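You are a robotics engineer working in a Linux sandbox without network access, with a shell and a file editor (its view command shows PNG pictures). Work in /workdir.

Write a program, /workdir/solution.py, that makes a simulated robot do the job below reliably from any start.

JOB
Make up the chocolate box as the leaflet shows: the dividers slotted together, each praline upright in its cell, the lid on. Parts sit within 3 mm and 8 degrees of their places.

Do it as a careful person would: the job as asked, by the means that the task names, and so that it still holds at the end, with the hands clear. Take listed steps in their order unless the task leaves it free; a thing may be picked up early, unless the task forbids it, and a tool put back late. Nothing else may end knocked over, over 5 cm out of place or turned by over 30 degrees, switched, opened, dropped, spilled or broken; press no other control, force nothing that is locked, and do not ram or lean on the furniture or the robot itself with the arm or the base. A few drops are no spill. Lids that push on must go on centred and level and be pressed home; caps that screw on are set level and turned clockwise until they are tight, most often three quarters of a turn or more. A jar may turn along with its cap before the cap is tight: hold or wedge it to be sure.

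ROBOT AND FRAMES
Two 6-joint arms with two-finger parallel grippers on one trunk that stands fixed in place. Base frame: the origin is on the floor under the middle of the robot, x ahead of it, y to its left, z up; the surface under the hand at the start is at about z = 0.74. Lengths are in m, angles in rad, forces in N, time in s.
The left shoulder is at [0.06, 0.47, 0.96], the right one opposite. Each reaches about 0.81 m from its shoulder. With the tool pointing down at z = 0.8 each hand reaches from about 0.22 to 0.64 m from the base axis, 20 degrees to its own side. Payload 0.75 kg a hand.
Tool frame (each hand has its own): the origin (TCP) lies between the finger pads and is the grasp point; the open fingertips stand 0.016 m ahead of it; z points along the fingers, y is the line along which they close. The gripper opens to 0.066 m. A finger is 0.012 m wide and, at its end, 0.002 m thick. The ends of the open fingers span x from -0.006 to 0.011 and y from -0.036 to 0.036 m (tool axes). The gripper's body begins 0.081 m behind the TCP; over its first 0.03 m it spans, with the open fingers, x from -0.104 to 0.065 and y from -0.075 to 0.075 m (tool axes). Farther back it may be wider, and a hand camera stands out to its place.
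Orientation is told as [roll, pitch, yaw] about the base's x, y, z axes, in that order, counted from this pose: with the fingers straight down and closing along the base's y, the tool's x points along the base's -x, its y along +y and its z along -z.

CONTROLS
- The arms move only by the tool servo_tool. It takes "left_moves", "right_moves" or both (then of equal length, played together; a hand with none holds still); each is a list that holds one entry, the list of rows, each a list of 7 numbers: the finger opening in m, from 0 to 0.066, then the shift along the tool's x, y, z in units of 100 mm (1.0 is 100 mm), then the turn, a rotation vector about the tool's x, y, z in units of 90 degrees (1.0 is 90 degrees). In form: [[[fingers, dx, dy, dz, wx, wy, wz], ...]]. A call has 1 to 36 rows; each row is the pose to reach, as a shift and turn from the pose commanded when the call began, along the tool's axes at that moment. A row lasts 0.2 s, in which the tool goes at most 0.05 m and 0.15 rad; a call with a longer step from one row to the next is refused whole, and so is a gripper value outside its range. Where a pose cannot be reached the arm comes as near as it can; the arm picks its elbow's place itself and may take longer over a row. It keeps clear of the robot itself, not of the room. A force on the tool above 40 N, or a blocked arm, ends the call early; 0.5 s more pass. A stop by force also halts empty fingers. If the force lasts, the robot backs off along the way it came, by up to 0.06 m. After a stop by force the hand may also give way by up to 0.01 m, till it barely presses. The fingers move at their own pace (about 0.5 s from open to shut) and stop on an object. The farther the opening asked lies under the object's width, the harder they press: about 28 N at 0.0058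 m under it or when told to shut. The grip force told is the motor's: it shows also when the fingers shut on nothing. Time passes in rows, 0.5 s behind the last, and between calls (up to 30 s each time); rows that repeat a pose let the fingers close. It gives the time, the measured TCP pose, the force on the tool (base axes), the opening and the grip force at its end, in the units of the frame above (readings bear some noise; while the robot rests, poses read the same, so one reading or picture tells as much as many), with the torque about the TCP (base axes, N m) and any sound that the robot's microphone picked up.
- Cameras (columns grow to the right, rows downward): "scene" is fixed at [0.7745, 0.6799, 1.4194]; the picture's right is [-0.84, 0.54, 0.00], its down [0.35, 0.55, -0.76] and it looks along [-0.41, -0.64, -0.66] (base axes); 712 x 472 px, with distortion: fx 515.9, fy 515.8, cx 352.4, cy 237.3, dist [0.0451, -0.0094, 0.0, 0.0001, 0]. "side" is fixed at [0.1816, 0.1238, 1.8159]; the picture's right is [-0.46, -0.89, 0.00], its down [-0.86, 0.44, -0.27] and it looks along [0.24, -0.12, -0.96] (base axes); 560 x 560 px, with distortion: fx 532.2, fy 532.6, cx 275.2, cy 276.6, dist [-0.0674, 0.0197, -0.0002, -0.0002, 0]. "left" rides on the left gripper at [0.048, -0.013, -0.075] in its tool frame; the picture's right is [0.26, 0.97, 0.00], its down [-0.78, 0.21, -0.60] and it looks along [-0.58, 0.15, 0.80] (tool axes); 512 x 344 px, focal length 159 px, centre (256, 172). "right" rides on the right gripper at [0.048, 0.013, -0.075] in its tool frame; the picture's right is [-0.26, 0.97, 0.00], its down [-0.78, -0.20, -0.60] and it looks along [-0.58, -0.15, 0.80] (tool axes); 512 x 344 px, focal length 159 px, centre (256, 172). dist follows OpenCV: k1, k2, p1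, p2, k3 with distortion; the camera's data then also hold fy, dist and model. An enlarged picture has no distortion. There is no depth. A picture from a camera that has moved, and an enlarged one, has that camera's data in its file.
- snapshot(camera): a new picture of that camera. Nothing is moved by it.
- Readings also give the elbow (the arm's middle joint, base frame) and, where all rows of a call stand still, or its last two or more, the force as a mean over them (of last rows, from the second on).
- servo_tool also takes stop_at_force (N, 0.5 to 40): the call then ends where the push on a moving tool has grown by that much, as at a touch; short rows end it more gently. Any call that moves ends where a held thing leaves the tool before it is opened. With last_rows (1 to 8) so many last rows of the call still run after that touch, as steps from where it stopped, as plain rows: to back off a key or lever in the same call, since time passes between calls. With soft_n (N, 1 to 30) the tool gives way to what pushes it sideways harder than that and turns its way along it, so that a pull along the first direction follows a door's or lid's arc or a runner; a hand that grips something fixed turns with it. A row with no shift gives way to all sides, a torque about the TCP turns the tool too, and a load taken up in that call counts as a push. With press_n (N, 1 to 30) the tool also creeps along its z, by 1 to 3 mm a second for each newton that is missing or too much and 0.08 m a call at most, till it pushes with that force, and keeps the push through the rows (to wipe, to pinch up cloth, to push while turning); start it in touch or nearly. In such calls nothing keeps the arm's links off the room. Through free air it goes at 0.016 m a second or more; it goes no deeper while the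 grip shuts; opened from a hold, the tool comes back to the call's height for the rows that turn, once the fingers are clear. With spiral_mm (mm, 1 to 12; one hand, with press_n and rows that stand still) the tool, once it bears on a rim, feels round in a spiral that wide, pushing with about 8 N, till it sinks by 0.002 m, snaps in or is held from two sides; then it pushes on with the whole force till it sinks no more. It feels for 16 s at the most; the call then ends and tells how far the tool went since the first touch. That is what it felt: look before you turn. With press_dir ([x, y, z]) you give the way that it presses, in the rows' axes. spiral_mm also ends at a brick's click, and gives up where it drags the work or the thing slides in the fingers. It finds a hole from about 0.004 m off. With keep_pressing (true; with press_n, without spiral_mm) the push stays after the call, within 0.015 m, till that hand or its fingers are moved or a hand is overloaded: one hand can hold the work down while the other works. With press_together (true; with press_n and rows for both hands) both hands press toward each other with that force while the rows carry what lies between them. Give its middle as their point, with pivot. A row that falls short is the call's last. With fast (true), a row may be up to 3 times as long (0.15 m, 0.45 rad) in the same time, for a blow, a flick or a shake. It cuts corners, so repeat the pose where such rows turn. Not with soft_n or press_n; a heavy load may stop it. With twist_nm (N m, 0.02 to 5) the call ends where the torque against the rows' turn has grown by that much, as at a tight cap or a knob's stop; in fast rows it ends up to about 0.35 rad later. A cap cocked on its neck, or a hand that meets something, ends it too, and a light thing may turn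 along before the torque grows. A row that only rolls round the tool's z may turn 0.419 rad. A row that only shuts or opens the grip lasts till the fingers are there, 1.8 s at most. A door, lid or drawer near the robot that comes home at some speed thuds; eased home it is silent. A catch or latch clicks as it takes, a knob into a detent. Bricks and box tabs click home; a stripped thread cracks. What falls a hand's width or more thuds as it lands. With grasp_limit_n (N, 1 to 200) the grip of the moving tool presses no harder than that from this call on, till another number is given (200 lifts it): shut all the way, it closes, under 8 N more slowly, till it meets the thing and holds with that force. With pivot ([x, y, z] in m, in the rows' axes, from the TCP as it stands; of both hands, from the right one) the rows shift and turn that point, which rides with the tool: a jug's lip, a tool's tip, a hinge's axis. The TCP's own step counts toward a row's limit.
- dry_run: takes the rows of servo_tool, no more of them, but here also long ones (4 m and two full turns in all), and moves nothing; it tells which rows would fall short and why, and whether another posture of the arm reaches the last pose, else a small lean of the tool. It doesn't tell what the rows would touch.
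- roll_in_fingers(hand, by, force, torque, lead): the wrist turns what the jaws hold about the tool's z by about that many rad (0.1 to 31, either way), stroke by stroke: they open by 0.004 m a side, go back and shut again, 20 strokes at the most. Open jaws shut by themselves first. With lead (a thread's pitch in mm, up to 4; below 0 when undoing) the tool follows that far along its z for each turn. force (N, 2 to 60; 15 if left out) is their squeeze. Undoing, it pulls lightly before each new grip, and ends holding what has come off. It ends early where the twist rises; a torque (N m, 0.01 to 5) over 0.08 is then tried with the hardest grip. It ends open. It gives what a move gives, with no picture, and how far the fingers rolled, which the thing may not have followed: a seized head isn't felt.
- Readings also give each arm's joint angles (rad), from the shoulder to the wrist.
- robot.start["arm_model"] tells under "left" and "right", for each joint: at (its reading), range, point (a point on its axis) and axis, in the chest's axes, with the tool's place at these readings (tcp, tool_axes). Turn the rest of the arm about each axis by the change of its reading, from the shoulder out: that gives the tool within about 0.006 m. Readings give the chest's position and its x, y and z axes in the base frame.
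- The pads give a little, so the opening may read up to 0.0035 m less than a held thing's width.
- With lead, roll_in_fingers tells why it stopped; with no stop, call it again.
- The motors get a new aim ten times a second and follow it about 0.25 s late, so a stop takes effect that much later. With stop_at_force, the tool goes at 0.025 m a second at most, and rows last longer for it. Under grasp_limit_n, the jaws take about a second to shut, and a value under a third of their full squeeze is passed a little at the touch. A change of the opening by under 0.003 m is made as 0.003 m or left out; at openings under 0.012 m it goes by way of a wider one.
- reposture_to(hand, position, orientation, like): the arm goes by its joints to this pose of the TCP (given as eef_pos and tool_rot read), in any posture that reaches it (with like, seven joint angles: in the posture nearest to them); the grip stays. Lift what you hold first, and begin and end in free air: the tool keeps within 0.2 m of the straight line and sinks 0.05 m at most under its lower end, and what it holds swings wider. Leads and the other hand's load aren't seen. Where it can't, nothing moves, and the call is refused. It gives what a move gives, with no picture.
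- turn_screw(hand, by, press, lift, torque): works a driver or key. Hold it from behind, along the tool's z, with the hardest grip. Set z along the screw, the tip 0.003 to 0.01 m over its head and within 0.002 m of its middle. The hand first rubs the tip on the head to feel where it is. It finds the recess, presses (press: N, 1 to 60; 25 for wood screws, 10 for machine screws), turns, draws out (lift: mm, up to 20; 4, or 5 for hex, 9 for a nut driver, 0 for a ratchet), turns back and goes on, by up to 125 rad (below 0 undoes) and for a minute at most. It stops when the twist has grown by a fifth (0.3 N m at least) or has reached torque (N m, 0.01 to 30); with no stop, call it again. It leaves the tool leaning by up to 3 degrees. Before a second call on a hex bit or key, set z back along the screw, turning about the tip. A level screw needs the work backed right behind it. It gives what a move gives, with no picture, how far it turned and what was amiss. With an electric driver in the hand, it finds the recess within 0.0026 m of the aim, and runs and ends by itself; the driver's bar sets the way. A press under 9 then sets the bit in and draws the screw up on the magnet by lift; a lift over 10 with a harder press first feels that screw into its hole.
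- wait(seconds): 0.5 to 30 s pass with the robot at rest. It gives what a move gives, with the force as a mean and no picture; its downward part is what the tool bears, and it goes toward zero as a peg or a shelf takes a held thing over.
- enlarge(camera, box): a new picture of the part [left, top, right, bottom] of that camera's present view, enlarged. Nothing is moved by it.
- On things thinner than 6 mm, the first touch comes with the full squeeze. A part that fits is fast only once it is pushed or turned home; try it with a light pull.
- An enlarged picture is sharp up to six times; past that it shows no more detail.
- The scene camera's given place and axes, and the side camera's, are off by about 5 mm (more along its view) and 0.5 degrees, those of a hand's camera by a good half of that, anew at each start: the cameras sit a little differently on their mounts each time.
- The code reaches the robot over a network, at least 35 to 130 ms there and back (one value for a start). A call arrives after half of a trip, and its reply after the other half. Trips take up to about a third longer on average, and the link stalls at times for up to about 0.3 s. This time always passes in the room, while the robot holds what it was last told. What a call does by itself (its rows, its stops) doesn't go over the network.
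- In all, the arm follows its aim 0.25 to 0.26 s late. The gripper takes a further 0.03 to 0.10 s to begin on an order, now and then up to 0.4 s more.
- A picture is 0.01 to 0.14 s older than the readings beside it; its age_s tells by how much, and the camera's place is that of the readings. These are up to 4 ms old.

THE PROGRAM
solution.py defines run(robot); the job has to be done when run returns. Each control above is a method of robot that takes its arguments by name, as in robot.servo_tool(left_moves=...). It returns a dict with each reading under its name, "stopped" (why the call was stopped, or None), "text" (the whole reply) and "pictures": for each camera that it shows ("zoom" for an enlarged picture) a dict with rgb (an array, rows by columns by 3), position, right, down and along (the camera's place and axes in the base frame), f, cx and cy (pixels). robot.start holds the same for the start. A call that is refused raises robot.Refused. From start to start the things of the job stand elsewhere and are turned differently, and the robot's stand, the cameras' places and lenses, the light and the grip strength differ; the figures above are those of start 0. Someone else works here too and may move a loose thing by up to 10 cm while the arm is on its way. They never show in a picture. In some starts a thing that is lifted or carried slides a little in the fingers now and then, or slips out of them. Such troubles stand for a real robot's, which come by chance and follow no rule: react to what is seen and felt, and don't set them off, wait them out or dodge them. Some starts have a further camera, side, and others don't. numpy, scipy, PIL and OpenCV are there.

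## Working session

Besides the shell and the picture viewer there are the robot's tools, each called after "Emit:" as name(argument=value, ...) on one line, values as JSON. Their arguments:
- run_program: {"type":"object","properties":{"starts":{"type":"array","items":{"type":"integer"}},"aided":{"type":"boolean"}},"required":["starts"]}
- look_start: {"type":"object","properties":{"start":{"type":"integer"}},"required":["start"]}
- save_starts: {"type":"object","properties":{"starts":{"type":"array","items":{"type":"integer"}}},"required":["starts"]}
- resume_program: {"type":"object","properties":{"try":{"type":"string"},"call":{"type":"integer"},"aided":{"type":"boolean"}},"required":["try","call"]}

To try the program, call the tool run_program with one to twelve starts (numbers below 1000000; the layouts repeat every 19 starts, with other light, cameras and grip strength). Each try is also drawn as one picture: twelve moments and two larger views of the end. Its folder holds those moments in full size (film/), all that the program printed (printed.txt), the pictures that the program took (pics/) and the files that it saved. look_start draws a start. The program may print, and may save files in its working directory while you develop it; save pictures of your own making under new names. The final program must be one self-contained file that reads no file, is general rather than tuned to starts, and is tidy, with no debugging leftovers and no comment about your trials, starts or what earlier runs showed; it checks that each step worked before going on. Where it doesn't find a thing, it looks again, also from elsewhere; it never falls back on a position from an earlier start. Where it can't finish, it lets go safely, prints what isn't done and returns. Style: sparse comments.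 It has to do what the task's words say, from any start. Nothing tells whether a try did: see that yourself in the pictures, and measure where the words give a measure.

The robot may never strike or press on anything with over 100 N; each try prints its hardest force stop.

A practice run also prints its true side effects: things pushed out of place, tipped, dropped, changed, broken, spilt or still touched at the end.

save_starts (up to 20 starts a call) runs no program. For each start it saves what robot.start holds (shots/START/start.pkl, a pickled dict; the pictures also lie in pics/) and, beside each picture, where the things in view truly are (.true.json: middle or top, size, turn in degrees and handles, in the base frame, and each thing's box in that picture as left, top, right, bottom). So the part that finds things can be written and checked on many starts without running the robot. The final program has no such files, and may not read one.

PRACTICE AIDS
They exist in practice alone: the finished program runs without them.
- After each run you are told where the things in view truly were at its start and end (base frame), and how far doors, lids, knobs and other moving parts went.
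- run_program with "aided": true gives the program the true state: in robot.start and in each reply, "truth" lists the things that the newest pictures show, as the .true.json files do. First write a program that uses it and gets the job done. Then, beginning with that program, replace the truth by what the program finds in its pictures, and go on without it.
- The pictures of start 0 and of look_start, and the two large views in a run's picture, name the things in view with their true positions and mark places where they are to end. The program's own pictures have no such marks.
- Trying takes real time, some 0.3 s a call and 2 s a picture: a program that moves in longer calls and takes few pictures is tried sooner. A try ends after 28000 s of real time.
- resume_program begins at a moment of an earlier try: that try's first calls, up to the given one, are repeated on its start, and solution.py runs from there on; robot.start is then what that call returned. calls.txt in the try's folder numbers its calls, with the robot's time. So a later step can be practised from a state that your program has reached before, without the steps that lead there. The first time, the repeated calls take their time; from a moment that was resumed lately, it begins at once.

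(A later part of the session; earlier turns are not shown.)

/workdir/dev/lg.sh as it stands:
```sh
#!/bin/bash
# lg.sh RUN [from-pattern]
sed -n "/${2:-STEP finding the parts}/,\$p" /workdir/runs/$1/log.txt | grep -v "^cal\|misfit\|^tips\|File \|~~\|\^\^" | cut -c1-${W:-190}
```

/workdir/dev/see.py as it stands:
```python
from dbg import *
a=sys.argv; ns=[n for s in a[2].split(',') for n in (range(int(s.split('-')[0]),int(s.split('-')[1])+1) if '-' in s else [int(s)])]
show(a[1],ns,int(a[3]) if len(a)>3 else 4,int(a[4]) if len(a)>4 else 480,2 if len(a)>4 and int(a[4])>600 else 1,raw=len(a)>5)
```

```bash
cd /workdir && ls runs | tail -8; W=170 dev/lg.sh 020_start48 "STEP the long" | grep -v "watch\|trim" | head -90
```

```text
019_start21
019_start26
020_start19
020_start41
020_start43
020_start45
020_start48
020_start50
STEP the long divider
close 91 <[558.6 318.7 747. ] [  0.   -0.  -90.3]> 0.68 289
close 92 <[559.6 318.2 747.1] [  2.5  -2.5 -90.3]> 0.7 333
pinched 0.8 <[-19.3  -0.1  28. ] [ -0.2 179.6  -4.8]>
  fit: hand <[-20.    0.2  28.7] [ -0.4 179.9   1.5]> place <[-0.   0.7 38.8] [-0.7 -0.4 14.9]> 0.79 311 [ 1.4 -1.5  4.5]
  fit: hand <[-20.3  -0.1  28.4] [ -0.6 179.7   1.2]> place <[ 0.4  1.1 29.9] [-0.2 -0.4 15. ]> 0.77 258 [-0.7  2.8 -1.9]
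  fit: hand <[-19.7   0.3  28.5] [ -0.6 179.6   1.1]> place <[1.3 1.6 2.6] [ 0.  -0.1 -0.1]> 0.81 245 [ 0.2 -0.9  3.7]
  seat 0 <[ 0.5 -0.4  2.3] [-0.6  0.4  0.4]> [-0.2  0.2 -2. ] 0.8
  fit: hand <[-17.3   0.2  76.5] [  -1.6 -179.7   -1.2]> place <[-0.7  0.7 -0. ] [-0.8  0.1  1. ]> 0.86 592 [ 5.6 -8.7 -1.5]
 CHECK 157 <[-0.7  0.7 -0. ] [-0.8  0.1  1. ]> 1.5
pinched 0.8 <[-19.7  -0.2  27.7] [ -0.2 179.7   0.4]>
  fit: hand <[-19.8   0.9  27.6] [  0.3 179.8   0.9]> place <[0.5 2.4 2.6] [-0.6 -0.1  0.8]> 0.8 250 [  6.7 -12.9  -6.1]
  seat 0 <[-0.4 -0.1  1.4] [-0.5 -0.2  0.1]> [-1.8  1.6 -2.8] 0.8
  fit: hand <[-16.6  -0.6  75.1] [  -0.1 -179.4   -1.4]> place <[-0.5  0.1 -0. ] [-0.8  0.2  0.1]> 0.85 586 [  6.5 -12.   -4.4]
 CHECK 157 <[-0.5  0.1 -0. ] [-0.8  0.2  0.1]> 0.3
STEP the short dividers
close 105 <[490.4 400.2 745.6] [  0.    0.  -90.3]> 0.76 169
close 106 <[490.7 400.  745.2] [  1.   -0.9 -90.3]> 0.83 182
pinched 0.8 <[11.6  0.5 30.7] [  0.5 179.7  -2.2]>
  fit: hand <[12.  0. 30.] [ -0.  179.6  -1.6]> place <[ 1.5  0.4 39.4] [ 0.6 -0.4 19.8]> 0.8 127 [-0.1 -1.2  4.7]
  fit: hand <[12.1 -0.4 30.2] [ -0.2 179.8  -1.8]> place <[-0.6 -0.8 30. ] [ 0.6  0.1 20. ]> 0.78 113 [-0.8  1.5  3.9]
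  fit: hand <[11.8 -0.4 30.4] [  0.1 179.9  -1.4]> place <[ 0.2 -1.2 12.5] [-0.4 -0.1  0.4]> 0.78 199 [-1.3  1.6  4. ]
  seat 0 <[0.8 0.6 2.2] [-0.1 -0.  -0. ]> [ 1.3 -0.9  3.6] 0.8
  fit: hand <[ 12.6 -54.9  74.2] [-179.5   -0.2    0.3]> place <[0.  0.1 0.1] [0.3 0.1 0. ]> 0.83 238 [0.1 0.  4.2]
 CHECK 77 <[0.  0.1 0.1] [0.3 0.1 0. ]> 0.0
close 115 <[490.7 279.8 745.8] [  0.1   0.  -90.3]> 0.83 192
close 116 <[490.6 279.5 745.4] [  0.3  -0.2 -90.3]> 0.81 178
pinched 0.8 <[11.9 -0.2 30.2] [  -1.  -180.     0.4]>
  fit: hand <[12.3 -0.4 31.3] [   0.4 -180.    -0.4]> place <[-1.9 -1.4 37.8] [-0.6 -0.8 19.7]> 0.69 182 [ 0.  -1.2  3.1]
  fit: hand <[12.5 -0.4 29.9] [ -0.3 179.6   0. ]> place <[-0.8 -1.  30.2] [ 0.3 -0.6 20.4]> 0.73 189 [ 2.1 -0.9  3.1]
  fit: hand <[12.3 -0.8 29.9] [  0.2 179.8  -0.5]> place <[ 0.5 -0.  13.8] [0.1 0.2 0.3]> 0.76 206 [ 0.2 -0.2  4. ]
  seat 0 <[-0.8  0.1  1.1] [0.  0.1 0. ]> [ 0.  -0.9  4.3] 0.8
  fit: hand <[ 11.8 -56.6  76.9] [-179.3   -0.2    0.5]> place <[-0.7 -0.1  0.4] [ 0.6 -0.2 -0.1]> 0.85 235 [-0.1 -0.8  3.2]
 CHECK 77 <[-0.7 -0.1  0.4] [ 0.6 -0.2 -0.1]> 0.3
close 125 <[426.  270.  745.8] [  0.    0.  -90.4]> 0.8 175
close 126 <[426.3 269.5 745.8] [  0.6  -0.6 -90.4]> 0.78 172
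pinched 0.8 <[12.3 -1.  30. ] [  0.2 180.   -0.4]>
  fit: hand <[13.1 -0.2 28.9] [   0.  -179.     1.4]> place <[-0.6 -1.4 39.7] [ 0.3  0.8 19.9]> 0.76 75 [ 0.  -2.   3.4]
  fit: hand <[13.1 -0.5 27.5] [  -0.2 -178.5    2.4]> place <[-0.3 -0.6 30.4] [ 0.7  0.3 20. ]> 0.76 73 [-2.5  5.8  2.6]
  fit: hand <[12.8 -0.8 27.5] [  -0.3 -178.5    2.5]> place <[-0.2 -1.8 14.6] [0.3 0.2 0.3]> 0.76 71 [ 0.8 -1.3  3. ]
  seat 0 <[-1.1  2.8  5.2] [ 0.5  0.3 -0.1]> [-1.5  2.6  3.5] 0.8
  fit: hand <[ 11.4 -57.5  76.4] [-179.7   -0.6    0.5]> place <[0.1 0.7 0.2] [ 0.3 -0.1 -0.5]> 0.89 258 [ 0.6 -2.   4. ]
 CHECK 77 <[0.1 0.7 0.2] [ 0.3 -0.1 -0.5]> 1.1
STEP the pralines
PACK 1 [ 60.  -20.   14.2] 2.7 [array([-45.,  20.]), array([-30.,  20.])]
take 1 135 [-0.42 -0.23 -0.11] 2 0.96 0.87
  gripped 24.4 [ 1.7   0.   15.75] 3.9
  box 136 <[304.4  31.  741.2] [ 0.2  0.4 90.3]> 0.96 198
  in hand 137 24.4 [ 1.7   0.   15.75] [ 2.64 -1.02 15.63] 3 0.77
  release 9.7 [ 0.2  -0.36 10.69] [-0.1  1.6  3.6]
  opened 27.6 [-0.53 -0.36  9.5 ]
  box 138 <[304.8  30.8 741.1] [ 0.1  0.3 90.3]> 0.92 191
  LANDED 1 139 [ 0.17 -0.87  0.04] 0.6 57 ('TRUE', ([0.9, -0.3], 0), [0, 0, 0])
PACK 2 [ 20.  -20.   14.2] 2.0 [array([-60.,  10.]), array([-45.,  10.])]
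take 2 140 [-0.64 -0.34  1.44] 1 0.92 0.84
  gripped 24.4 [ 1.14  0.   16.54] 3.5
  box 141 <[304.7  31.  741. ] [ 0.4  0.4 90.3]> 0.92 231
  in hand 142 24.3 [ 1.14  0.   16.54] [ 0.93  0.11 17.18] 1 0.95
  release 9.0 [-0.75 -0.15  8.79] [ 4.2  6.7 -6.7]
  opened 27.3 [ 0.79 -0.48 11.66]
  box 143 <[305.   30.9 741.4] [ 0.4  0.2 90.3]> 0.9 285
  LANDED 2 144 [-0.55 -0.09  0.04] 0.71 67 ('TRUE', ([-0.1, -0.1], 0), [0, 0, 0])
stand_up 138 [  0. -10. -40.] [ 394. -204.  746.]
take 3 145 [-0.06 -0.16  0.2 ] 137 0.98 0.88
  gripped 24.3 [ 2.26  0.   10.37] 3.4
examine [146, 147] [ 394. -204.  757.] 3 [ 401.24 -205.41  759.6 ] 76 0.92 0.64
stand_up 76 [  0.  40. -35.] [ 394. -204.  746.]
take 3 148 [-0.6   1.32  0.41] 74 0.78 0.63
  gripped 24.1 [ 2.37 -0.   11.04] 6.4
examine [149, 150] [ 394. -204.  757.] 3 [ 393.14 -203.73  756.32] 3 0.86 0.47
PACK 3 [-20.  -20.   14.2] 1.6 [array([-45.,   5.]), array([-45.,   5.])]
take 3 151 [-0.62 -0.43  1.42] 1 0.85 0.62
  gripped 23.8 [ 2.86  0.   16.09] 4.3
  box 152 <[305.1  31.1 741.1] [ 0.1  0.  90.4]> 0.94 239
  in hand 153 23.9 [ 2.86  0.   16.09] [ 2.61  0.3  16.52] 2 0.75
  release 7.6 [ 0.35 -0.03  8.83] [-3.3 -6.2  3.1]
  opened 26.9 [-0.06  0.45  7.34]
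  box 154 <[304.9  31.  740.9] [ 0.3  0.  90.3]> 0.95 316
  LANDED 3 155 [ 0.78 -0.53  0.05] 0.32 35 ('TRUE', ([0.9, 0.1], 0), [0, 0, 0])
PACK 4 [-60.  -20.   14.2] 2.1 [array([-60.,   0.]), array([-45.,   0.])]
take 4 156 [-0.83 -0.15  1.88] 3 0.72 0.83
  gripped 24.8 [ 2.17 -0.   15.05] 4.1
  box 157 <[304.8  31.1 740.9] [ 0.2 -0.1 90.3]> 0.95 177
  in hand 158 24.8 [ 2.17 -0.   15.05] [ 2.34  0.21 16.44] 2 0.82
  release 8.8 [ 0.04 -0.34  8.49] [ 4.7  7.4 -2.8]
  opened 27.7 [ 0.69 -0.56  8.46]
  box 159 <[306.1  29.9 740.9] [ 0.2 -0.  90.6]> 0.97 313
  LANDED 4 160 [1.19 0.51 0.19] 0.76 70 ('TRUE', ([0.8, -0.4], 0), [0, 0, -1])
RECENTRE 5.5 [-37.  10.]
  box 161 <[305.8  30.3 741.1] [ 0.3 -0.1 90.6]> 0.95 268
```

View /workdir/runs/020_start48/film.png

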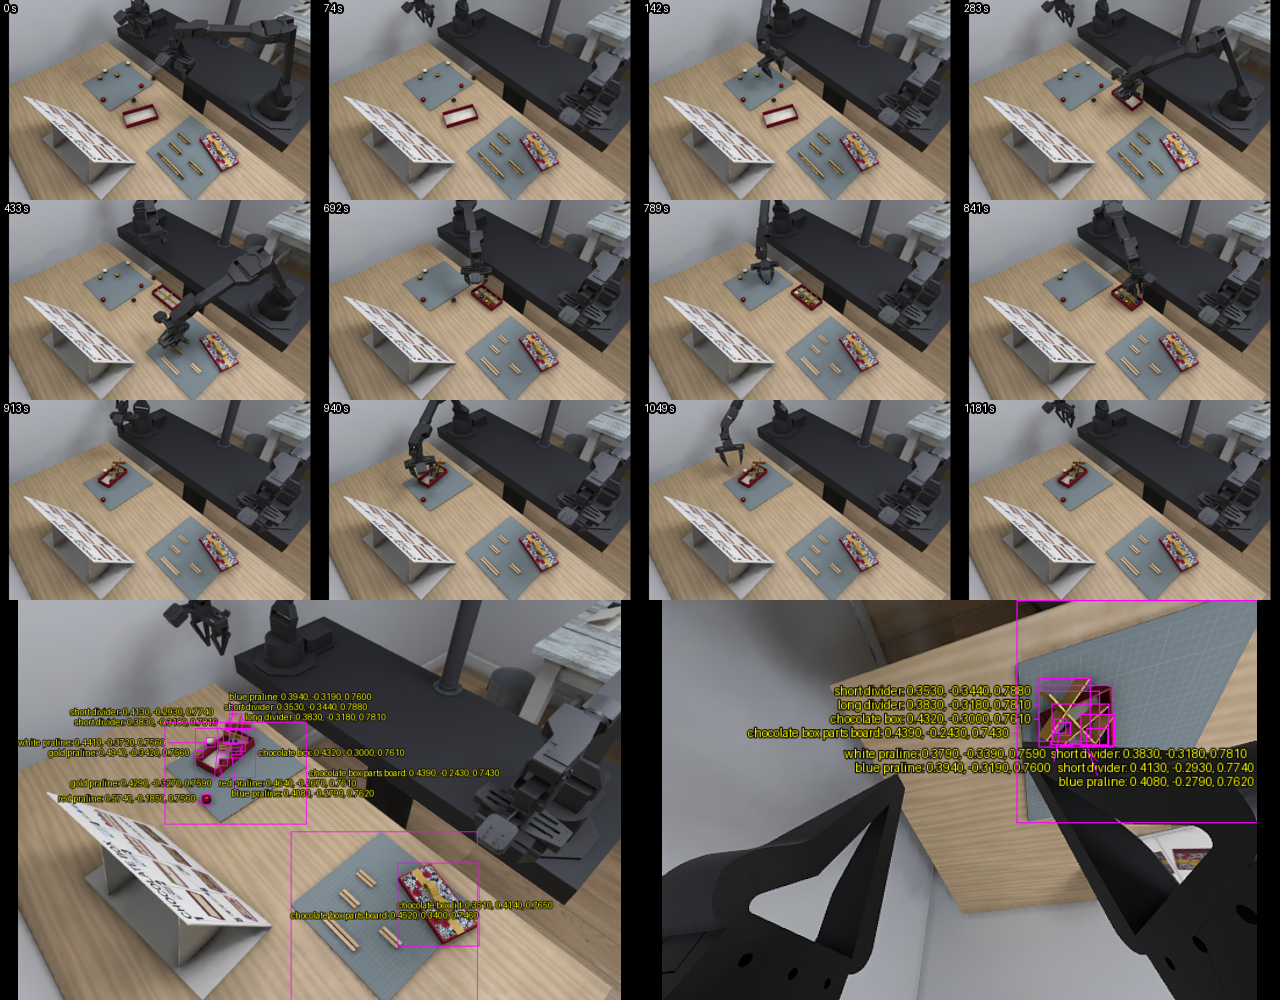

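```bash
cd /workdir && W=170 dev/lg.sh 020_start48 "STEP the pralines" | sed -n '48,140p'
```

```text
  box 154 <[304.9  31.  740.9] [ 0.3  0.  90.3]> 0.95 316
  LANDED 3 155 [ 0.78 -0.53  0.05] 0.32 35 ('TRUE', ([0.9, 0.1], 0), [0, 0, 0])
PACK 4 [-60.  -20.   14.2] 2.1 [array([-60.,   0.]), array([-45.,   0.])]
take 4 156 [-0.83 -0.15  1.88] 3 0.72 0.83
     trim 0 True [-0.8 -0.3  0.9  0.3]
  gripped 24.8 [ 2.17 -0.   15.05] 4.1
  box 157 <[304.8  31.1 740.9] [ 0.2 -0.1 90.3]> 0.95 177
  in hand 158 24.8 [ 2.17 -0.   15.05] [ 2.34  0.21 16.44] 2 0.82
     trim 3 True [ 0.7  0.   0.2 -0.5]
     trim 3 True [-0.2  0.3  0.8 -0.2]
  release 8.8 [ 0.04 -0.34  8.49] [ 4.7  7.4 -2.8]
  opened 27.7 [ 0.69 -0.56  8.46]
  box 159 <[306.1  29.9 740.9] [ 0.2 -0.  90.6]> 0.97 313
  LANDED 4 160 [1.19 0.51 0.19] 0.76 70 ('TRUE', ([0.8, -0.4], 0), [0, 0, -1])
RECENTRE 5.5 [-37.  10.]
  box 161 <[305.8  30.3 741.1] [ 0.3 -0.1 90.6]> 0.95 268
  LANDED 4 162 [1.06 0.3  0.26] 0.68 55 ('TRUE', ([0.8, -0.4], 0), [0, 0, -1])
     trim 3 True [ 0.2 -0.7 -0.2  0.1]
     trim 5 True [-0.5  0.4 -0.5  0.5]
  gripped 16.1 [ 4.33  0.   23.75] 4.2
STOP right stopped in row 1 (right hand): the held thing left the tool; the commanded pose is now the measured one [ 4.5  6.8 -0.5] 707.9 <[326.7 -28.6 782.5] [-75.5 153.
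  box 163 <[305.9  30.2 740.3] [ 0.2 -0.1 90.6]> 0.97 266
  LANDED 4 164 [ 0.57 -0.54  0.18] 0.68 55 ('TRUE', ([0.8, -0.4], 0), [0, 0, -1])
stand_up 140 [135. -30.  45.] [ 394. -204.  746.]
take 3 165 [-0.61  0.61  2.26] 134 1.05 0.77
     trim 5 True [-1.4 -0.8 -0.2  0.1]
  gripped 26.0 [ 2.45  0.   12.75] 3.3
     trim 0 True [-2.2 -2.   0.9 -0.5]
examine [166, 167] [ 394. -204.  757.] 3 [ 391.83 -193.04  759.63] 74 0.83 0.51
stand_up 74 [ 45. -30.  45.] [ 394. -204.  746.]
take 3 168 [0.35 0.11 0.33] 77 0.96 0.89
     trim 4 True [ 0.2 -1.2  0.3 -0. ]
  gripped 24.1 [ 3.27 -0.    8.57] 7.0
     trim 0 True [-2.  -0.9  0.8 -0.2]
examine [169, 170] [ 394. -204.  757.] 3 [ 396.02 -201.24  755.53] 1 0.83 0.43
PACK 3 [60.  20.  14.2] 2.9 [array([-31.,  20.]), array([-345.,   20.])]
take 3 171 [-1.29 -0.79  2.2 ] 0 0.93 0.77
     trim 1 True [-0.5 -0.8  0.4 -0.1]
  gripped 23.8 [ 2.58  0.   17.48] 3.9
  box 172 <[305.7  29.7 740.7] [ 0.2  0.1 90.6]> 0.93 176
  in hand 173 23.8 [ 2.58  0.   17.48] [ 2.2  -0.69 18.13] 0 0.81
     trim 3 True [-0.6  0.7 -0.4  0.6]
     trim 3 True [-0.3 -0.1  0.5  0.1]
  release 8.2 [ 0.34 -0.06  8.17] [ 5.6 12.3 -2.7]
  opened 26.8 [0.12 0.08 8.18]
  box 174 <[305.9  29.3 740.9] [ 0.2  0.  90.6]> 0.91 187
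  LANDED 3 175 [1.79 0.1  0.08] 0.44 45 ('TRUE', ([0.2, 0.4], 0), [0, 0, -1])
RECENTRE 6.2 [-330.   15.]
  box 176 <[305.8  29.5 741. ] [ 0.1  0.  90.6]> 0.91 192
  LANDED 3 177 [1.22 0.58 0.05] 0.45 40 ('TRUE', ([0.2, 0.4], 0), [0, 0, -1])
     trim 0 True [ 0.7  0.3  0.7 -0.2]
     trim 0 True [-0.4 -0.5  0.3 -0.3]
  gripped 17.2 [ 6.21  0.   22.7 ] 3.9
STOP right stopped in row 2 (right hand): the held thing left the tool; the commanded pose is now the measured one [3.7 7.3 0.3] 819.3 <[285.6  88.3 785.5] [-149.1   84.8
  box 178 <[306.2  30.  741.1] [ 0.1  0.1 90.4]> 0.9 177
  LANDED 3 179 [ 2.43 -0.4   0.08] 0.49 49 ('TRUE', ([2.1, -0.5], 0), [0, 0, 0])
RECENTRE 6.2 [-352.   15.]
  box 180 <[305.9  30.2 740.8] [ 0.1  0.2 90.5]> 0.87 177
  LANDED 3 181 [ 1.17 -1.1   0.01] 0.44 47 ('TRUE', ([2.2, -0.5], 0), [0, 0, 0])
     trim 2 True [-0.1 -0.2 -0.5 -0.1]
     trim 3 True [0.1 0.1 0.9 0.3]
  gripped 18.7 [ 3.75 -0.   22.35] 4.9
STOP right stopped in row 2 (right hand): the held thing left the tool; the commanded pose is now the measured one [-1.7 -4.5 -0.2] 836.8 <[287.2  90.5 784.3] [-127.1  11
  box 182 <[306.   31.7 741.1] [ 0.  -0.  90.7]> 0.82 159
  LANDED 3 183 [ 3.04 -0.98 -0.  ] 0.47 46 ('TRUE', ([3.2, -0.8], 0), [-1, 0, -1])
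RECENTRE 7.6 [-360.   15.]
  box 184 <[306.   31.7 741.1] [ 0.2  0.2 90.7]> 0.86 179
  LANDED 3 185 [ 2.84 -1.16 -0.01] 0.53 54 ('TRUE', ([3.2, -0.7], 0), [-1, 0, -1])
     trim 5 True [-0.2  0.8  0.7 -0. ]
     trim 0 True [ 0.4  0.2  0.1 -0.2]
  gripped 16.1 [ 3.27  0.   22.86] 3.5
STOP right stopped in row 2 (right hand): the held thing left the tool; the commanded pose is now the measured one [-1.9 -4.9 -0.5] 852.2 <[286.1  87.9 783.3] [-119.9  11
  box 186 <[306.   31.9 741.4] [ 0.1  0.1 90.6]> 0.74 136
  LANDED 3 187 [ 3.27 -0.56 -0.02] 0.6 50 ('TRUE', ([4.2, -0.7], 0), [-1, 0, -1])
RECENTRE 6.7 [-352.   15.]
  box 188 <[306.   32.3 741. ] [ 0.2  0.1 90.6]> 0.85 182
  LANDED 3 189 [ 3.02 -0.54  0.04] 0.46 48 ('TRUE', ([4.2, -0.7], 0), [-1, 0, -1])
     trim 3 True [-0.6  0.3  1.2  0. ]
     trim 1 True [-0.2 -0.3 -0.6 -0. ]
  gripped 14.6 [ 3.96 -0.   23.92] 4.7
  box 190 <[306.1  32.3 741.3] [ 0.   0.  90.7]> 0.81 107
  LANDED 3 191 [ 3.4  -0.63  0.21] 0.49 47 ('TRUE', ([4.2, -0.7], 0), [-1, 0, -1])
RECENTRE 6.5 [-352.   15.]
  box 192 <[310.3  33.9 740. ] [ 0.  -0.  89.4]> 0.03 7
close right 212 <[ 427.6 -301.2  745.9] [ 0.1  0.3 12.9]> 0.88 280
  box 213 <[ 427.6 -301.   744.8] [-0.2 -0.2 12.8]> 0.97 216
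  LANDED 3 214 [3.15 5.95 0.02] 0.1 10 ('TRUE', ([-21.5, 5.1], 127), [17, 47])
  box 215 <[ 427.7 -300.6  744.5] [-0.4 -0.2 12.7]> 0.89 188
  LANDED 3 216 [2.84 5.   0.  ] 0.06 7 ('TRUE', ([-21.5, 5.2], 127), [17, 47])
  box 217 <[ 427.5 -301.1  745.6] [ 0.2 -0.1 13. ]> 0.82 229
  LANDED 3 218 [ 3.52  2.09 -0.01] 0.07 7 ('TRUE', ([-21.4, 5.0], 127), [17, 47])
  box 219 <[ 427.4 -301.1  745.6] [ 0.3 -0.1 13. ]> 0.83 230
  LANDED 3 220 [ 3.46  1.95 -0.  ] 0.06 6 ('TRUE', ([-21.4, 4.9], 127), [17, 47])
```

```bash
cd /workdir && W=150 dev/lg.sh 020_start50 "STEP bringing" | grep -v "watch\|trim\|fit: hand\|^  box\|^close\|^examine" | head -80
```

```text
STEP bringing the box within reach
spot <[358.  72. 740.] [  0.   0. 150.]> 7.167
carry <[-10.  -40.2  32. ] [180.  -0.   0.]> <[358.  72. 740.] [  0.   0. 150.]> [0.   0.   0.02]
wall 0.001
STEP the long divider
pinched 0.8 <[-19.9  -0.5  27.3] [ -0.2 179.8  -4.5]>
  seat 0 <[-0.1 -0.1  0.9] [-0.1  0.  -0. ]> [-0.5 -0.8  2.2] 0.8
 CHECK 157 <[ 0.1 -0.2 -0.1] [-0.4 -0.1 -0.2]> 0.2
STEP the short dividers
pinched 0.8 <[11.3  0.4 30.4] [  0.5 179.9   2.1]>
  seat 0 <[-0.2  0.4  0.3] [ 0.2 -0.1 -0.2]> [ 1.4 -0.8  3.4] 0.8
 CHECK 77 <[-0.4 -0.2  0.3] [-0.4  0.2 -0.2]> 0.3
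pinched 0.8 <[11.6  0.2 30.3] [  0.3 179.7   3.3]>
  seat 0 <[-0.  -0.6  2.2] [-0.   0.1 -0.3]> [ 1.3 -2.8  4.8] 0.8
 CHECK 77 <[-0.5 -0.6  0.2] [-0.1  0.  -0.2]> 0.7
pinched 0.8 <[12.1 -1.  29.8] [  -0.4 -179.9   -4. ]>
  seat 0 <[-1.2 -2.   3.3] [-0.5  0.5  0.4]> [ 0.9 -0.4  2.8] 0.8
 CHECK 77 <[-0.7 -1.  -0.1] [0.3 0.1 0.5]> 1.4
STEP the pralines
PACK 1 [ 60.  -20.   14.2] 3.8 [array([-135.,   25.]), array([-75.,  25.])]
take 1 115 [0.17 0.38 0.34] 3 0.93 0.88
  gripped 24.1 [ 0.28  0.   16.46] 6.4
  in hand 117 24.1 [ 0.28  0.   16.46] [ 0.52  0.33 16.11] 2 0.68
  release 13.4 [ 0.53  0.15 13.72] [ 4.3  8.  -5.7]
  opened 27.0 [ 0.67 -0.29 14.42]
  LANDED 1 119 [1.42 1.49 0.13] 0.66 58 ('TRUE', ([0.8, 0.9], 0), [0, 0, 0])
RECENTRE 7.1 [-60.  25.]
  LANDED 1 121 [1.07 1.53 0.15] 0.68 48 ('TRUE', ([0.8, 0.9], 0), [0, 0, 0])
  gripped 0.0 [ 4.84 -0.   24.55] 0.1
  LANDED 1 123 [3.41 0.92 0.01] 0.93 26 ('TRUE', ([4.5, 1.2], 0), [1, -9, 1])
RECENTRE 8.7 [-412.   35.]
  LANDED 1 125 [4.13 1.17 0.07] 0.74 46 ('TRUE', ([4.1, -0.2], 0), [1, -11, 1])
  gripped 0.0 [ 7.43 -0.   24.59] 3.6
  LANDED 1 127 [4.23 0.24 0.02] 0.73 19 ('TRUE', ([4.9, 0.0], 0), [1, -12, 1])
RECENTRE 7.9 [-405.   30.]
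  LANDED 1 129 [5.07 0.49 0.07] 0.75 52 ('TRUE', ([4.3, 0.3], 0), [1, -12, 0])
  gripped 0.0 [ 4.54 -0.   22.11] 4.7
  LANDED 1 131 [ 3.13 -4.    0.08] 0.96 44 ('TRUE', ([4.1, -3.1], 0), [2, -13, 1])
RECENTRE 5.4 [-405.   30.]
  LANDED 1 133 [ 4.13 -3.49  0.03] 0.66 48 ('TRUE', ([5.1, -4.3], 0), [1, -14, 1])
  gripped 0.0 [ 7.65  0.   25.45] 16.9
  LANDED 1 135 [ 4.97 -5.25  0.21] 0.8 52 ('TRUE', ([6.1, -6.4], 0), [1, -14, 1])
RECENTRE 11.6 [-405.   35.]
  LANDED 1 137 [ 5.27 -4.92  0.09] 0.62 43 ('TRUE', ([6.0, -6.2], 0), [1, -14, 1])
  gripped 0.0 [ 7.38 -0.   25.53] 3.9
  LANDED 1 139 [ 5.49 -5.22  0.23] 0.73 47 ('TRUE', ([7.0, -6.0], 0), [2, -13, 2])
RECENTRE 11.9 [-413.   35.]
  LANDED 1 141 [ 6.17 -5.69  0.06] 0.74 57 ('TRUE', ([5.9, -6.5], 0), [2, -13, 2])
  gripped 0.0 [ 8.21  0.   25.75] 0.1
  LANDED 1 143 [ 4.64 -5.41  0.17] 0.72 42 ('TRUE', ([5.6, -5.3], 0), [2, -13, 2])
RECENTRE 12.0 [-420.   35.]
  LANDED 1 145 [ 5.99 -5.96  0.12] 0.72 54 ('TRUE', ([5.9, -6.2], 0), [2, -13, 2])
  gripped 0.0 [ 9.81 -0.   27.  ] 7.0
  LANDED 1 147 [ 5.04 -5.11  0.23] 0.67 47 ('TRUE', ([5.4, -5.3], 0), [2, -13, 2])
RECENTRE 9.6 [-405.   35.]
  LANDED 1 149 [ 4.42 -4.81  0.17] 0.62 50 ('TRUE', ([5.1, -6.3], 0), [2, -13, 1])
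  gripped 10.9 [ 7.19  0.   24.22] 2.9
  LANDED 1 151 [ 4.45 -5.    0.23] 0.69 48 ('TRUE', ([6.2, -5.2], 0), [2, -12, 2])
RECENTRE 8.6 [-405.   35.]
  LANDED 1 153 [ 4.58 -3.93  0.18] 0.75 54 ('TRUE', ([5.2, -5.9], 0), [2, -12, 2])
  gripped 0.0 [ 9.86  0.   23.96] 0.1
  LANDED 1 155 [ 5.26 -5.35  0.22] 0.79 53 ('TRUE', ([6.2, -5.6], 0), [3, -11, 2])
RECENTRE 11.9 [-420.   35.]
  LANDED 1 157 [ 6.52 -5.75  0.04] 0.68 49 ('TRUE', ([5.9, -6.3], 0), [3, -11, 2])
  gripped 0.0 [ 8.1  -0.   25.67] 7.5
  LANDED 1 159 [ 4.93 -5.15  0.2 ] 0.75 46 ('TRUE', ([5.1, -6.2], 0), [2, -11, 2])
RECENTRE 10.1 [-405.   35.]
  LANDED 1 161 [ 5.09 -5.44  0.11] 0.65 43 ('TRUE', ([5.5, -6.9], 0), [2, -11, 2])
  gripped 0.0 [ 9.86  0.   28.13] 19.0
  LANDED 1 163 [ 4.34 -5.39  0.19] 0.71 44 ('TRUE', ([5.3, -5.5], 0), [2, -12, 2])
RECENTRE 11.9 [-420.   35.]
  LANDED 1 165 [ 5.47 -5.41  0.06] 0.75 59 ('TRUE', ([5.2, -5.7], 0), [2, -12, 2])
  gripped 0.3 [10.04  0.   27.7 ] 0.0
  LANDED 1 167 [ 4.47 -4.72  0.16] 0.77 53 ('TRUE', ([5.3, -5.4], 0), [2, -12, 2])
RECENTRE 5.7 [-405.   35.]
  LANDED 1 169 [ 3.6  -5.26  0.17] 0.64 48 ('TRUE', ([4.7, -6.9], 0), [2, -12, 2])
  gripped 2.1 [ 7.65  0.   24.73] 0.1
  LANDED 1 171 [ 3.97 -5.55  0.17] 0.7 38 ('TRUE', ([5.9, -5.7], 0), [3, -11, 2])
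RECENTRE 9.4 [-412.   35.]
  LANDED 1 173 [ 5.82 -5.39  0.17] 0.82 61 ('TRUE', ([6.0, -5.5], 0), [2, -12, 2])
```

```bash
cd /workdir && W=150 dev/lg.sh 020_start19 "STEP bringing" | grep -v "watch\|trim\|fit: hand\|^  box\|^close\|^examine" | head -90
```

```text
STEP bringing the box within reach
spot <[310.  34. 740.] [ 0.  0. 90.]> 7.334
carry <[13.2 40.2 31.7] [-179.1    0.    18. ]> <[310.  34. 740.] [ 0.  0. 90.]> [0.   0.   0.02]
wall 0.002
STEP the long divider
pinched 1.2 <[-19.8  -0.3  26.1] [ -0.1 179.8  -0.2]>
  seat 0 <[0.4 0.1 1.6] [-0.6 -0.1 -0. ]> [-1.8  4.5  4.7] 1.2
 CHECK 157 <[0.2 2.3 0.2] [0.7 0.1 0.6]> 2.7
pinched 1.0 <[-19.7  -0.6  27.3] [  -0.4 -179.5    1.3]>
  seat 0 <[-0.  -0.   1.9] [-0.   0.1 -0.1]> [0.9 0.1 4.2] 1.0
 CHECK 157 <[-0.1 -0.3  0.1] [0.5 0.  0.2]> 0.5
STEP the short dividers
pinched 1.0 <[12.2  0.5 30.5] [  -0.2 -179.7    0.1]>
  seat 0 <[-0.3 -0.9  1.2] [-0.1 -0.1  0. ]> [-3.   5.5  3.3] 1.0
 CHECK 77 <[ 0.2 -1.   0. ] [-0.   0.1  0.3]> 1.2
pinched 1.0 <[11.9 -0.2 29.5] [ -0.  179.7  -1.5]>
  seat 0 <[-2.4  3.4  4.7] [ 0.7  0.5 -0.1]> [-1.6  2.6  3.3] 1.0
 CHECK 77 <[-0.2  0.9  0.4] [-0.2 -0.   0.1]> 1.0
pinched 1.0 <[11.6  0.4 31.1] [  0.2 179.5  -1.8]>
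  seat 0 <[0.6 1.3 5.7] [ 0.1  0.  -0.1]> [-3.   5.2 12.9] 1.0
 CHECK 77 <[-0.1  0.5  0.1] [-0.3 -0.  -0.3]> 0.8
STEP the pralines
PACK 1 [ 60.  -20.   14.2] 2.7 [array([-89.,  20.]), array([-30.,  20.])]
take 1 121 [-0.34 -0.14  0.2 ] 3 0.86 0.84
  gripped 24.0 [ 3.26  0.   16.54] 4.2
STOP right stopped in row 9 (right hand): the held thing left the tool; the commanded pose is now the measured one [2.3 3.3 1.1] 449.3 <[ 435.8 -117.4
PACK 1 [ 60.  -20.   14.2] 2.7 [array([-29.,  20.]), array([-30.,  20.])]
take 1 125 [-0.24 -0.06  0.21] 3 0.88 0.86
  gripped 24.7 [ 2.69  0.   17.37] 2.5
  in hand 127 24.7 [ 2.69  0.   17.37] [ 3.28 -0.42 16.01] 2 0.73
  release 9.0 [ 0.31 -0.16 10.17] [ 0.6  1.4 -2.1]
  opened 27.6 [-0.58  0.22 10.05]
  LANDED 1 129 [ 0.58 -0.74  0.09] 0.62 55 ('TRUE', ([0.6, -1.3], 0), [0, 0, -1])
PACK 2 [ 20.  -20.   14.2] 2.0 [array([-58.,  10.]), array([-45.,  10.])]
take 2 130 [-0.86  0.12  2.26] 1 0.92 0.85
  gripped 24.7 [ 2.33 -0.   17.77] 4.1
  in hand 132 24.5 [ 2.33 -0.   17.77] [ 2.02 -0.42 18.  ] 2 0.92
  release 7.1 [-0.16  0.24  6.98] [-0.3 -0.6  3. ]
  opened 27.6 [0.62 0.37 6.59]
  LANDED 2 134 [-0.06 -0.63 -0.03] 0.72 68 ('TRUE', ([-0.4, -1.5], 0), [0, 0, -1])
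PACK 3 [-20.  -20.   14.2] 1.6 [array([-43.,   5.]), array([-45.,   5.])]
take 3 135 [-0.5  -0.18  1.79] 2 0.76 0.59
  gripped 24.0 [ 0.58 -0.   16.62] 3.2
  in hand 137 24.0 [ 0.58 -0.   16.62] [ 0.08 -0.3  18.33] 1 0.67
  release 8.8 [-0.48 -0.22  8.85] [0.3 0.  4.6]
  opened 26.9 [-0.11  0.    7.46]
  LANDED 3 139 [-1.01 -0.45  0.1 ] 0.35 42 ('TRUE', ([-1.5, -0.5], 0), [0, 0, -1])
PACK 4 [-60.  -20.   14.2] 2.1 [array([-74.,   0.]), array([-45.,   0.])]
take 4 140 [-0.35 -0.21  1.12] 1 0.78 0.78
  gripped 25.0 [ 4.04  0.   17.58] 3.5
  in hand 142 25.0 [ 4.04  0.   17.58] [ 4.1  -0.14 17.96] 1 0.8
  release 9.9 [ 0.34 -0.55 10.66] [1.4 1.8 4.2]
  opened 27.8 [-0.71 -0.37 10.87]
  LANDED 4 144 [-1.36 -0.37  0.08] 0.66 61 ('TRUE', ([-1.4, -1.6], 0), [0, 0, -1])
RECENTRE 4.4 [-135.   15.]
  LANDED 4 146 [-0.79 -0.58  0.19] 0.87 73 ('TRUE', ([-1.5, -1.6], 0), [0, 0, -1])
  gripped 21.4 [ 1.62  0.   20.29] 7.4
STOP right stopped in row 2 (right hand): the held thing left the tool; the commanded pose is now the measured one [4.1 8.3 0.6] 572.4 <[331.  -26.3 7
  LANDED 4 148 [-1.79 -0.39  0.26] 0.9 82 ('TRUE', ([-2.5, -0.6], 0), [0, 0, -1])
RECENTRE 4.4 [-135.   15.]
  LANDED 4 150 [-1.9  -0.43  0.22] 0.86 80 ('TRUE', ([-2.5, -0.7], 0), [0, 0, -1])
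  gripped 19.7 [ 2.59  0.   21.63] 3.4
STOP right stopped in row 2 (right hand): the held thing left the tool; the commanded pose is now the measured one [ 4.6 10.  -0.3] 586.2 <[330.8 -27.
  LANDED 4 152 [-2.84  0.14  0.29] 0.91 83 ('TRUE', ([-3.5, 0.4], 0), [0, 0, 0])
RECENTRE 6.4 [-8. 15.]
  LANDED 4 154 [-3.14  0.1   0.12] 0.67 45 ('TRUE', ([-3.5, 0.3], 0), [0, 0, 0])
  gripped 13.0 [ 4.33  0.   25.38] 3.6
  LANDED 4 156 [-2.98 -0.07  0.17] 0.82 41 ('TRUE', ([-1.7, -0.0], 0), [0, 1, 0])
RECENTRE 5.7 [-142.   15.]
  LANDED 4 158 [-1.84  0.73  0.2 ] 0.89 84 ('TRUE', ([-2.1, 0.7], 0), [-2, -1, 0])
  gripped 20.2 [ 3.11  0.   21.24] 4.8
STOP right stopped in row 2 (right hand): the held thing left the tool; the commanded pose is now the measured one [-3.3 -4.4  7.3] 623.4 <[327.6 -33.
  LANDED 4 160 [-0.99 -1.36  0.32] 0.91 72 ('TRUE', ([-1.0, -1.1], 0), [-2, 0, 0])
RECENTRE 3.8 [-135.   15.]
  LANDED 4 162 [-0.81 -1.38  0.23] 0.85 69 ('TRUE', ([-1.0, -1.1], 0), [-2, 0, 0])
  gripped 21.4 [ 2.25  0.   20.87] 2.7
STOP right stopped in row 2 (right hand): the held thing left the tool; the commanded pose is now the measured one [ 5.2 11.7  2.9] 643.5 <[330.1 -35.
  LANDED 4 164 [-1.62 -1.59  0.34] 0.93 78 ('TRUE', ([-2.1, -1.9], 0), [-2, -1, 0])
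RECENTRE 3.8 [-135.   15.]
  LANDED 4 166 [-1.77 -1.35  0.27] 0.93 87 ('TRUE', ([-2.1, -1.9], 0), [-2, -1, 0])
  gripped 18.0 [ 3.43  0.   22.08] 2.9
STOP right stopped in row 2 (right hand): the held thing left the tool; the commanded pose is now the measured one [5.3 9.6 1.6] 657.5 <[330.9 -36.1 7
  LANDED 4 168 [-1.87 -1.8   0.32] 0.92 79 ('TRUE', ([-2.1, -2.8], 0), [-2, -1, 0])
RECENTRE 4.2 [-135.   20.]
  LANDED 4 170 [-1.86 -1.79  0.33] 0.94 79 ('TRUE', ([-2.1, -2.8], 0), [-2, -1, 0])
  gripped 16.1 [ 2.33  0.   23.39] 2.2
STOP right stopped in row 2 (right hand): the held thing left the tool; the commanded pose is now the measured one [ 4.1 10.  -0.6] 674.4 <[330.  -33.
  LANDED 4 172 [-2.04 -2.16  0.37] 0.93 82 ('TRUE', ([-2.1, -2.7], 0), [-2, -1, 1])
RECENTRE 3.6 [-135.   20.]
  LANDED 4 174 [-1.92 -2.2   0.31] 0.93 85 ('TRUE', ([-2.1, -2.7], 0), [-2, -1, 1])
```

```bash
cd /workdir && W=190 dev/lg.sh 020_start43 "STEP the long" | head -64
```

```text
STEP the long divider
close 75 <[570.1 340.7 746.6] [ -0.1   0.  -87. ]> 0.74 320
close 76 <[571.6 340.2 746.6] [  1.7  -1.6 -86.9]> 0.75 323
     trim 6 True [ 0.  -0.7  0.  -0. ]
pinched 0.7 <[-20.7  -0.1  27.9] [ -0.2 179.6  -3.7]>
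  watch left 77 <[307.9  36.8 740.3] [ 0.2  0.1 89.7]> 0.98 239
  watch right 78 <[308.6  37.7 739.1] [-0.3 -0.6 89.8]> 0.96 338
  fit: hand <[-19.7   0.1  28.8] [  -0.2 -179.6   -2.5]> place <[-2.8  1.  36.8] [-1.5  0.3 15.4]> 0.76 295 [ 1.7 -1.9  3.9]
     trim 0 True [ 1.  -1.   1.4  0.1]
  watch left 79 <[308.4  36.3 740.5] [ 0.   0.1 89.7]> 0.97 229
  watch right 80 <[308.4  37.6 739.1] [-0.3 -0.6 89.8]> 0.99 323
  fit: hand <[-19.8   0.9  29. ] [  -1.2 -179.4   -2.8]> place <[-1.9  0.6 28. ] [-0.6  0.5 15.5]> 0.77 259 [ 1.2 -1.5  3.4]
     trim 3 True [-1.   0.6  0.3 -0. ]
     trim 0 True [-0.5 -0.3 -0.5 -0.1]
     trim 1 True [ 0.1 -0.6 -0.5 -0.2]
  watch left 81 <[307.2  36.8 740.4] [ 0.  -0.1 89.2]> 0.99 202
  watch right 82 <[308.3  38.1 739.3] [-0.  -0.4 89.5]> 0.98 250
  fit: hand <[-20.4  -0.3  29.3] [   0.2 -179.3   -2.4]> place <[0.6 0.8 2.3] [ 0.3 -0.1 -0.2]> 0.73 234 [-0.4  0.4  3.7]
     trim 2 True [-0.1 -0.5 -0.7  0.5]
  seat 0 <[-0.2  0.5  2.2] [ 0.1  0.1 -0.5]> [ 2.  -2.7 -0.7] 0.7
  watch left 83 <[307.5  39.1 740.5] [ 0.  -0.1 89.5]> 0.99 466
  watch right 84 <[308.   39.7 739. ] [-0.1 -0.2 89.6]> 0.99 454
  fit: hand <[-18.6   0.4  73.5] [   0.4 -179.8   -0.2]> place <[0.8 1.4 0.3] [-0.2  0.1 -0.6]> 0.88 600 [-5.7  9.8  1. ]
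 CHECK 157 <[0.8 1.4 0.3] [-0.2  0.1 -0.6]> 1.9
     trim 1 True [ 0.8 -0.1  0.7  0.2]
pinched 0.7 <[-20.6   0.   27.3] [  -0.2 -179.8    0.2]>
  watch left 85 <[307.4  38.4 741.1] [-0.  -0.1 89.4]> 0.99 198
  watch right 86 <[308.3  39.8 739.3] [ 0.  -0.4 89.7]> 0.97 241
  fit: hand <[-20.8   0.4  27. ] [  0.2 179.9   0.7]> place <[0.1 1.7 2. ] [-0.6 -0.2  0.3]> 0.8 251 [  7.2 -10.8  -5.2]
     trim 2 True [-0.5 -0.6 -0.1 -0. ]
  seat 0 <[0.1 0.7 1.6] [-0.4 -0.   0. ]> [ 4.6 -7.2 -2.2] 0.7
  watch left 87 <[307.8  38.6 740.8] [-0.  -0.1 89.5]> 0.99 464
  watch right 88 <[308.2  39.7 739. ] [-0.1 -0.2 89.6]> 1.0 460
  fit: hand <[-21.1   1.3  75.5] [   0.1 -179.9    0.2]> place <[0.3 1.  0.1] [-0.2  0.1 -0. ]> 0.89 612 [-4.5  6.7  1.5]
 CHECK 157 <[0.3 1.  0.1] [-0.2  0.1 -0. ]> 1.0
STEP the short dividers
close 89 <[497.5 418.1 745.7] [ -0.    0.  -86.9]> 0.79 173
close 90 <[498.2 417.7 745.1] [  0.5  -0.4 -87. ]> 0.84 185
     trim 4 True [-0.4 -0.6 -0.4 -0.2]
pinched 0.7 <[11.3 -0.6 30.5] [  0.1 179.6  -0.6]>
  watch left 91 <[307.9  39.1 740.2] [-0.2 -0.2 89.4]> 0.98 312
  watch right 92 <[308.4  39.8 738.9] [-0.3 -0.5 89.7]> 1.0 320
  fit: hand <[11.2 -0.4 30. ] [ -0.1 179.   -3.7]> place <[ 1.1  0.2 39.5] [ 2.2 -0.7 19.7]> 0.78 131 [ 1.  -2.1  4.7]
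     trim 3 True [-0.5 -0.9 -1.2 -0. ]
  watch left 93 <[307.9  39.  741. ] [-0.3 -0.2 89.5]> 0.98 297
  watch right 94 <[308.1  39.7 739.3] [ 0.1 -0.4 89.8]> 1.0 269
  fit: hand <[11.7 -0.5 29. ] [   0.2 -179.4    3.8]> place <[-1.6 -0.2 31.3] [-0.2  1.6 19.9]> 0.74 74 [-0.1  0.8 -0.5]
     trim 0 True [-0.  -0.2 -0.1  0.2]
     trim 1 True [-0.9 -0.  -0.1  0.2]
     trim 2 True [ 0.3 -0.2  0.7 -0.3]
  watch left 95 <[307.9  38.9 740.9] [-0.3 -0.2 89.4]> 0.97 295
  watch right 96 <[308.2  39.6 739. ] [-0.2 -0.6 89.6]> 0.97 270
  fit: hand <[11.5 -0.5 29. ] [   0.1 -179.4    4. ]> place <[ 0.2  0.2 13.8] [ 0.1 -0.1  0. ]> 0.74 101 [-5.  10.8  3. ]
     trim 5 True [-0.1 -0.  -1.  -0. ]
  seat 0 <[-0.7  2.   7.5] [0.4 0.4 0.1]> [-0.2  1.6 12.8] 0.7
  watch left 97 <[307.4  38.8 740.9] [-0.3 -0.1 89.3]> 0.95 228
  watch right 98 <[307.6  39.3 739.1] [-0.2 -0.6 89.4]> 0.98 271
  fit: hand <[11.3 -0.4 29.1] [   0.2 -179.5    4. ]> place <[ 0.6  0.6 13.7] [ 0.1 -0.  -0.1]> 0.68 94 [ 2.4 -3.1 -6.2]
     trim 2 True [ 0.1 -0.3  0.5  0.3]
  seat 1 <[-0.1 -0.2  3.1] [-0.1 -0.1 -0.2]> [-0.5  0.3  9.4] 0.7
  watch left 99 <[307.8  38.  739.8] [ 0.1  0.2 89.2]> 0.91 274
  watch right 100 <[307.7  39.2 739. ] [-0.  -0.2 89.4]> 0.99 441
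  fit: hand <[ 11.2 -54.8  73.8] [178.4   0.2  -3. ]> place <[-0.2 -1.4  2.2] [-1.7 -1.8 -0. ]> 0.7 233 [ 1.2 -1.4  3.8]
 CHECK 77 <[-0.2 -1.4  2.2] [-1.7 -1.8 -0. ]> 1.1
```

```bash
cd /workdir/dev && python3 see.py 020_start43 93-100 4 480 raw
```

```text
(no output)
```

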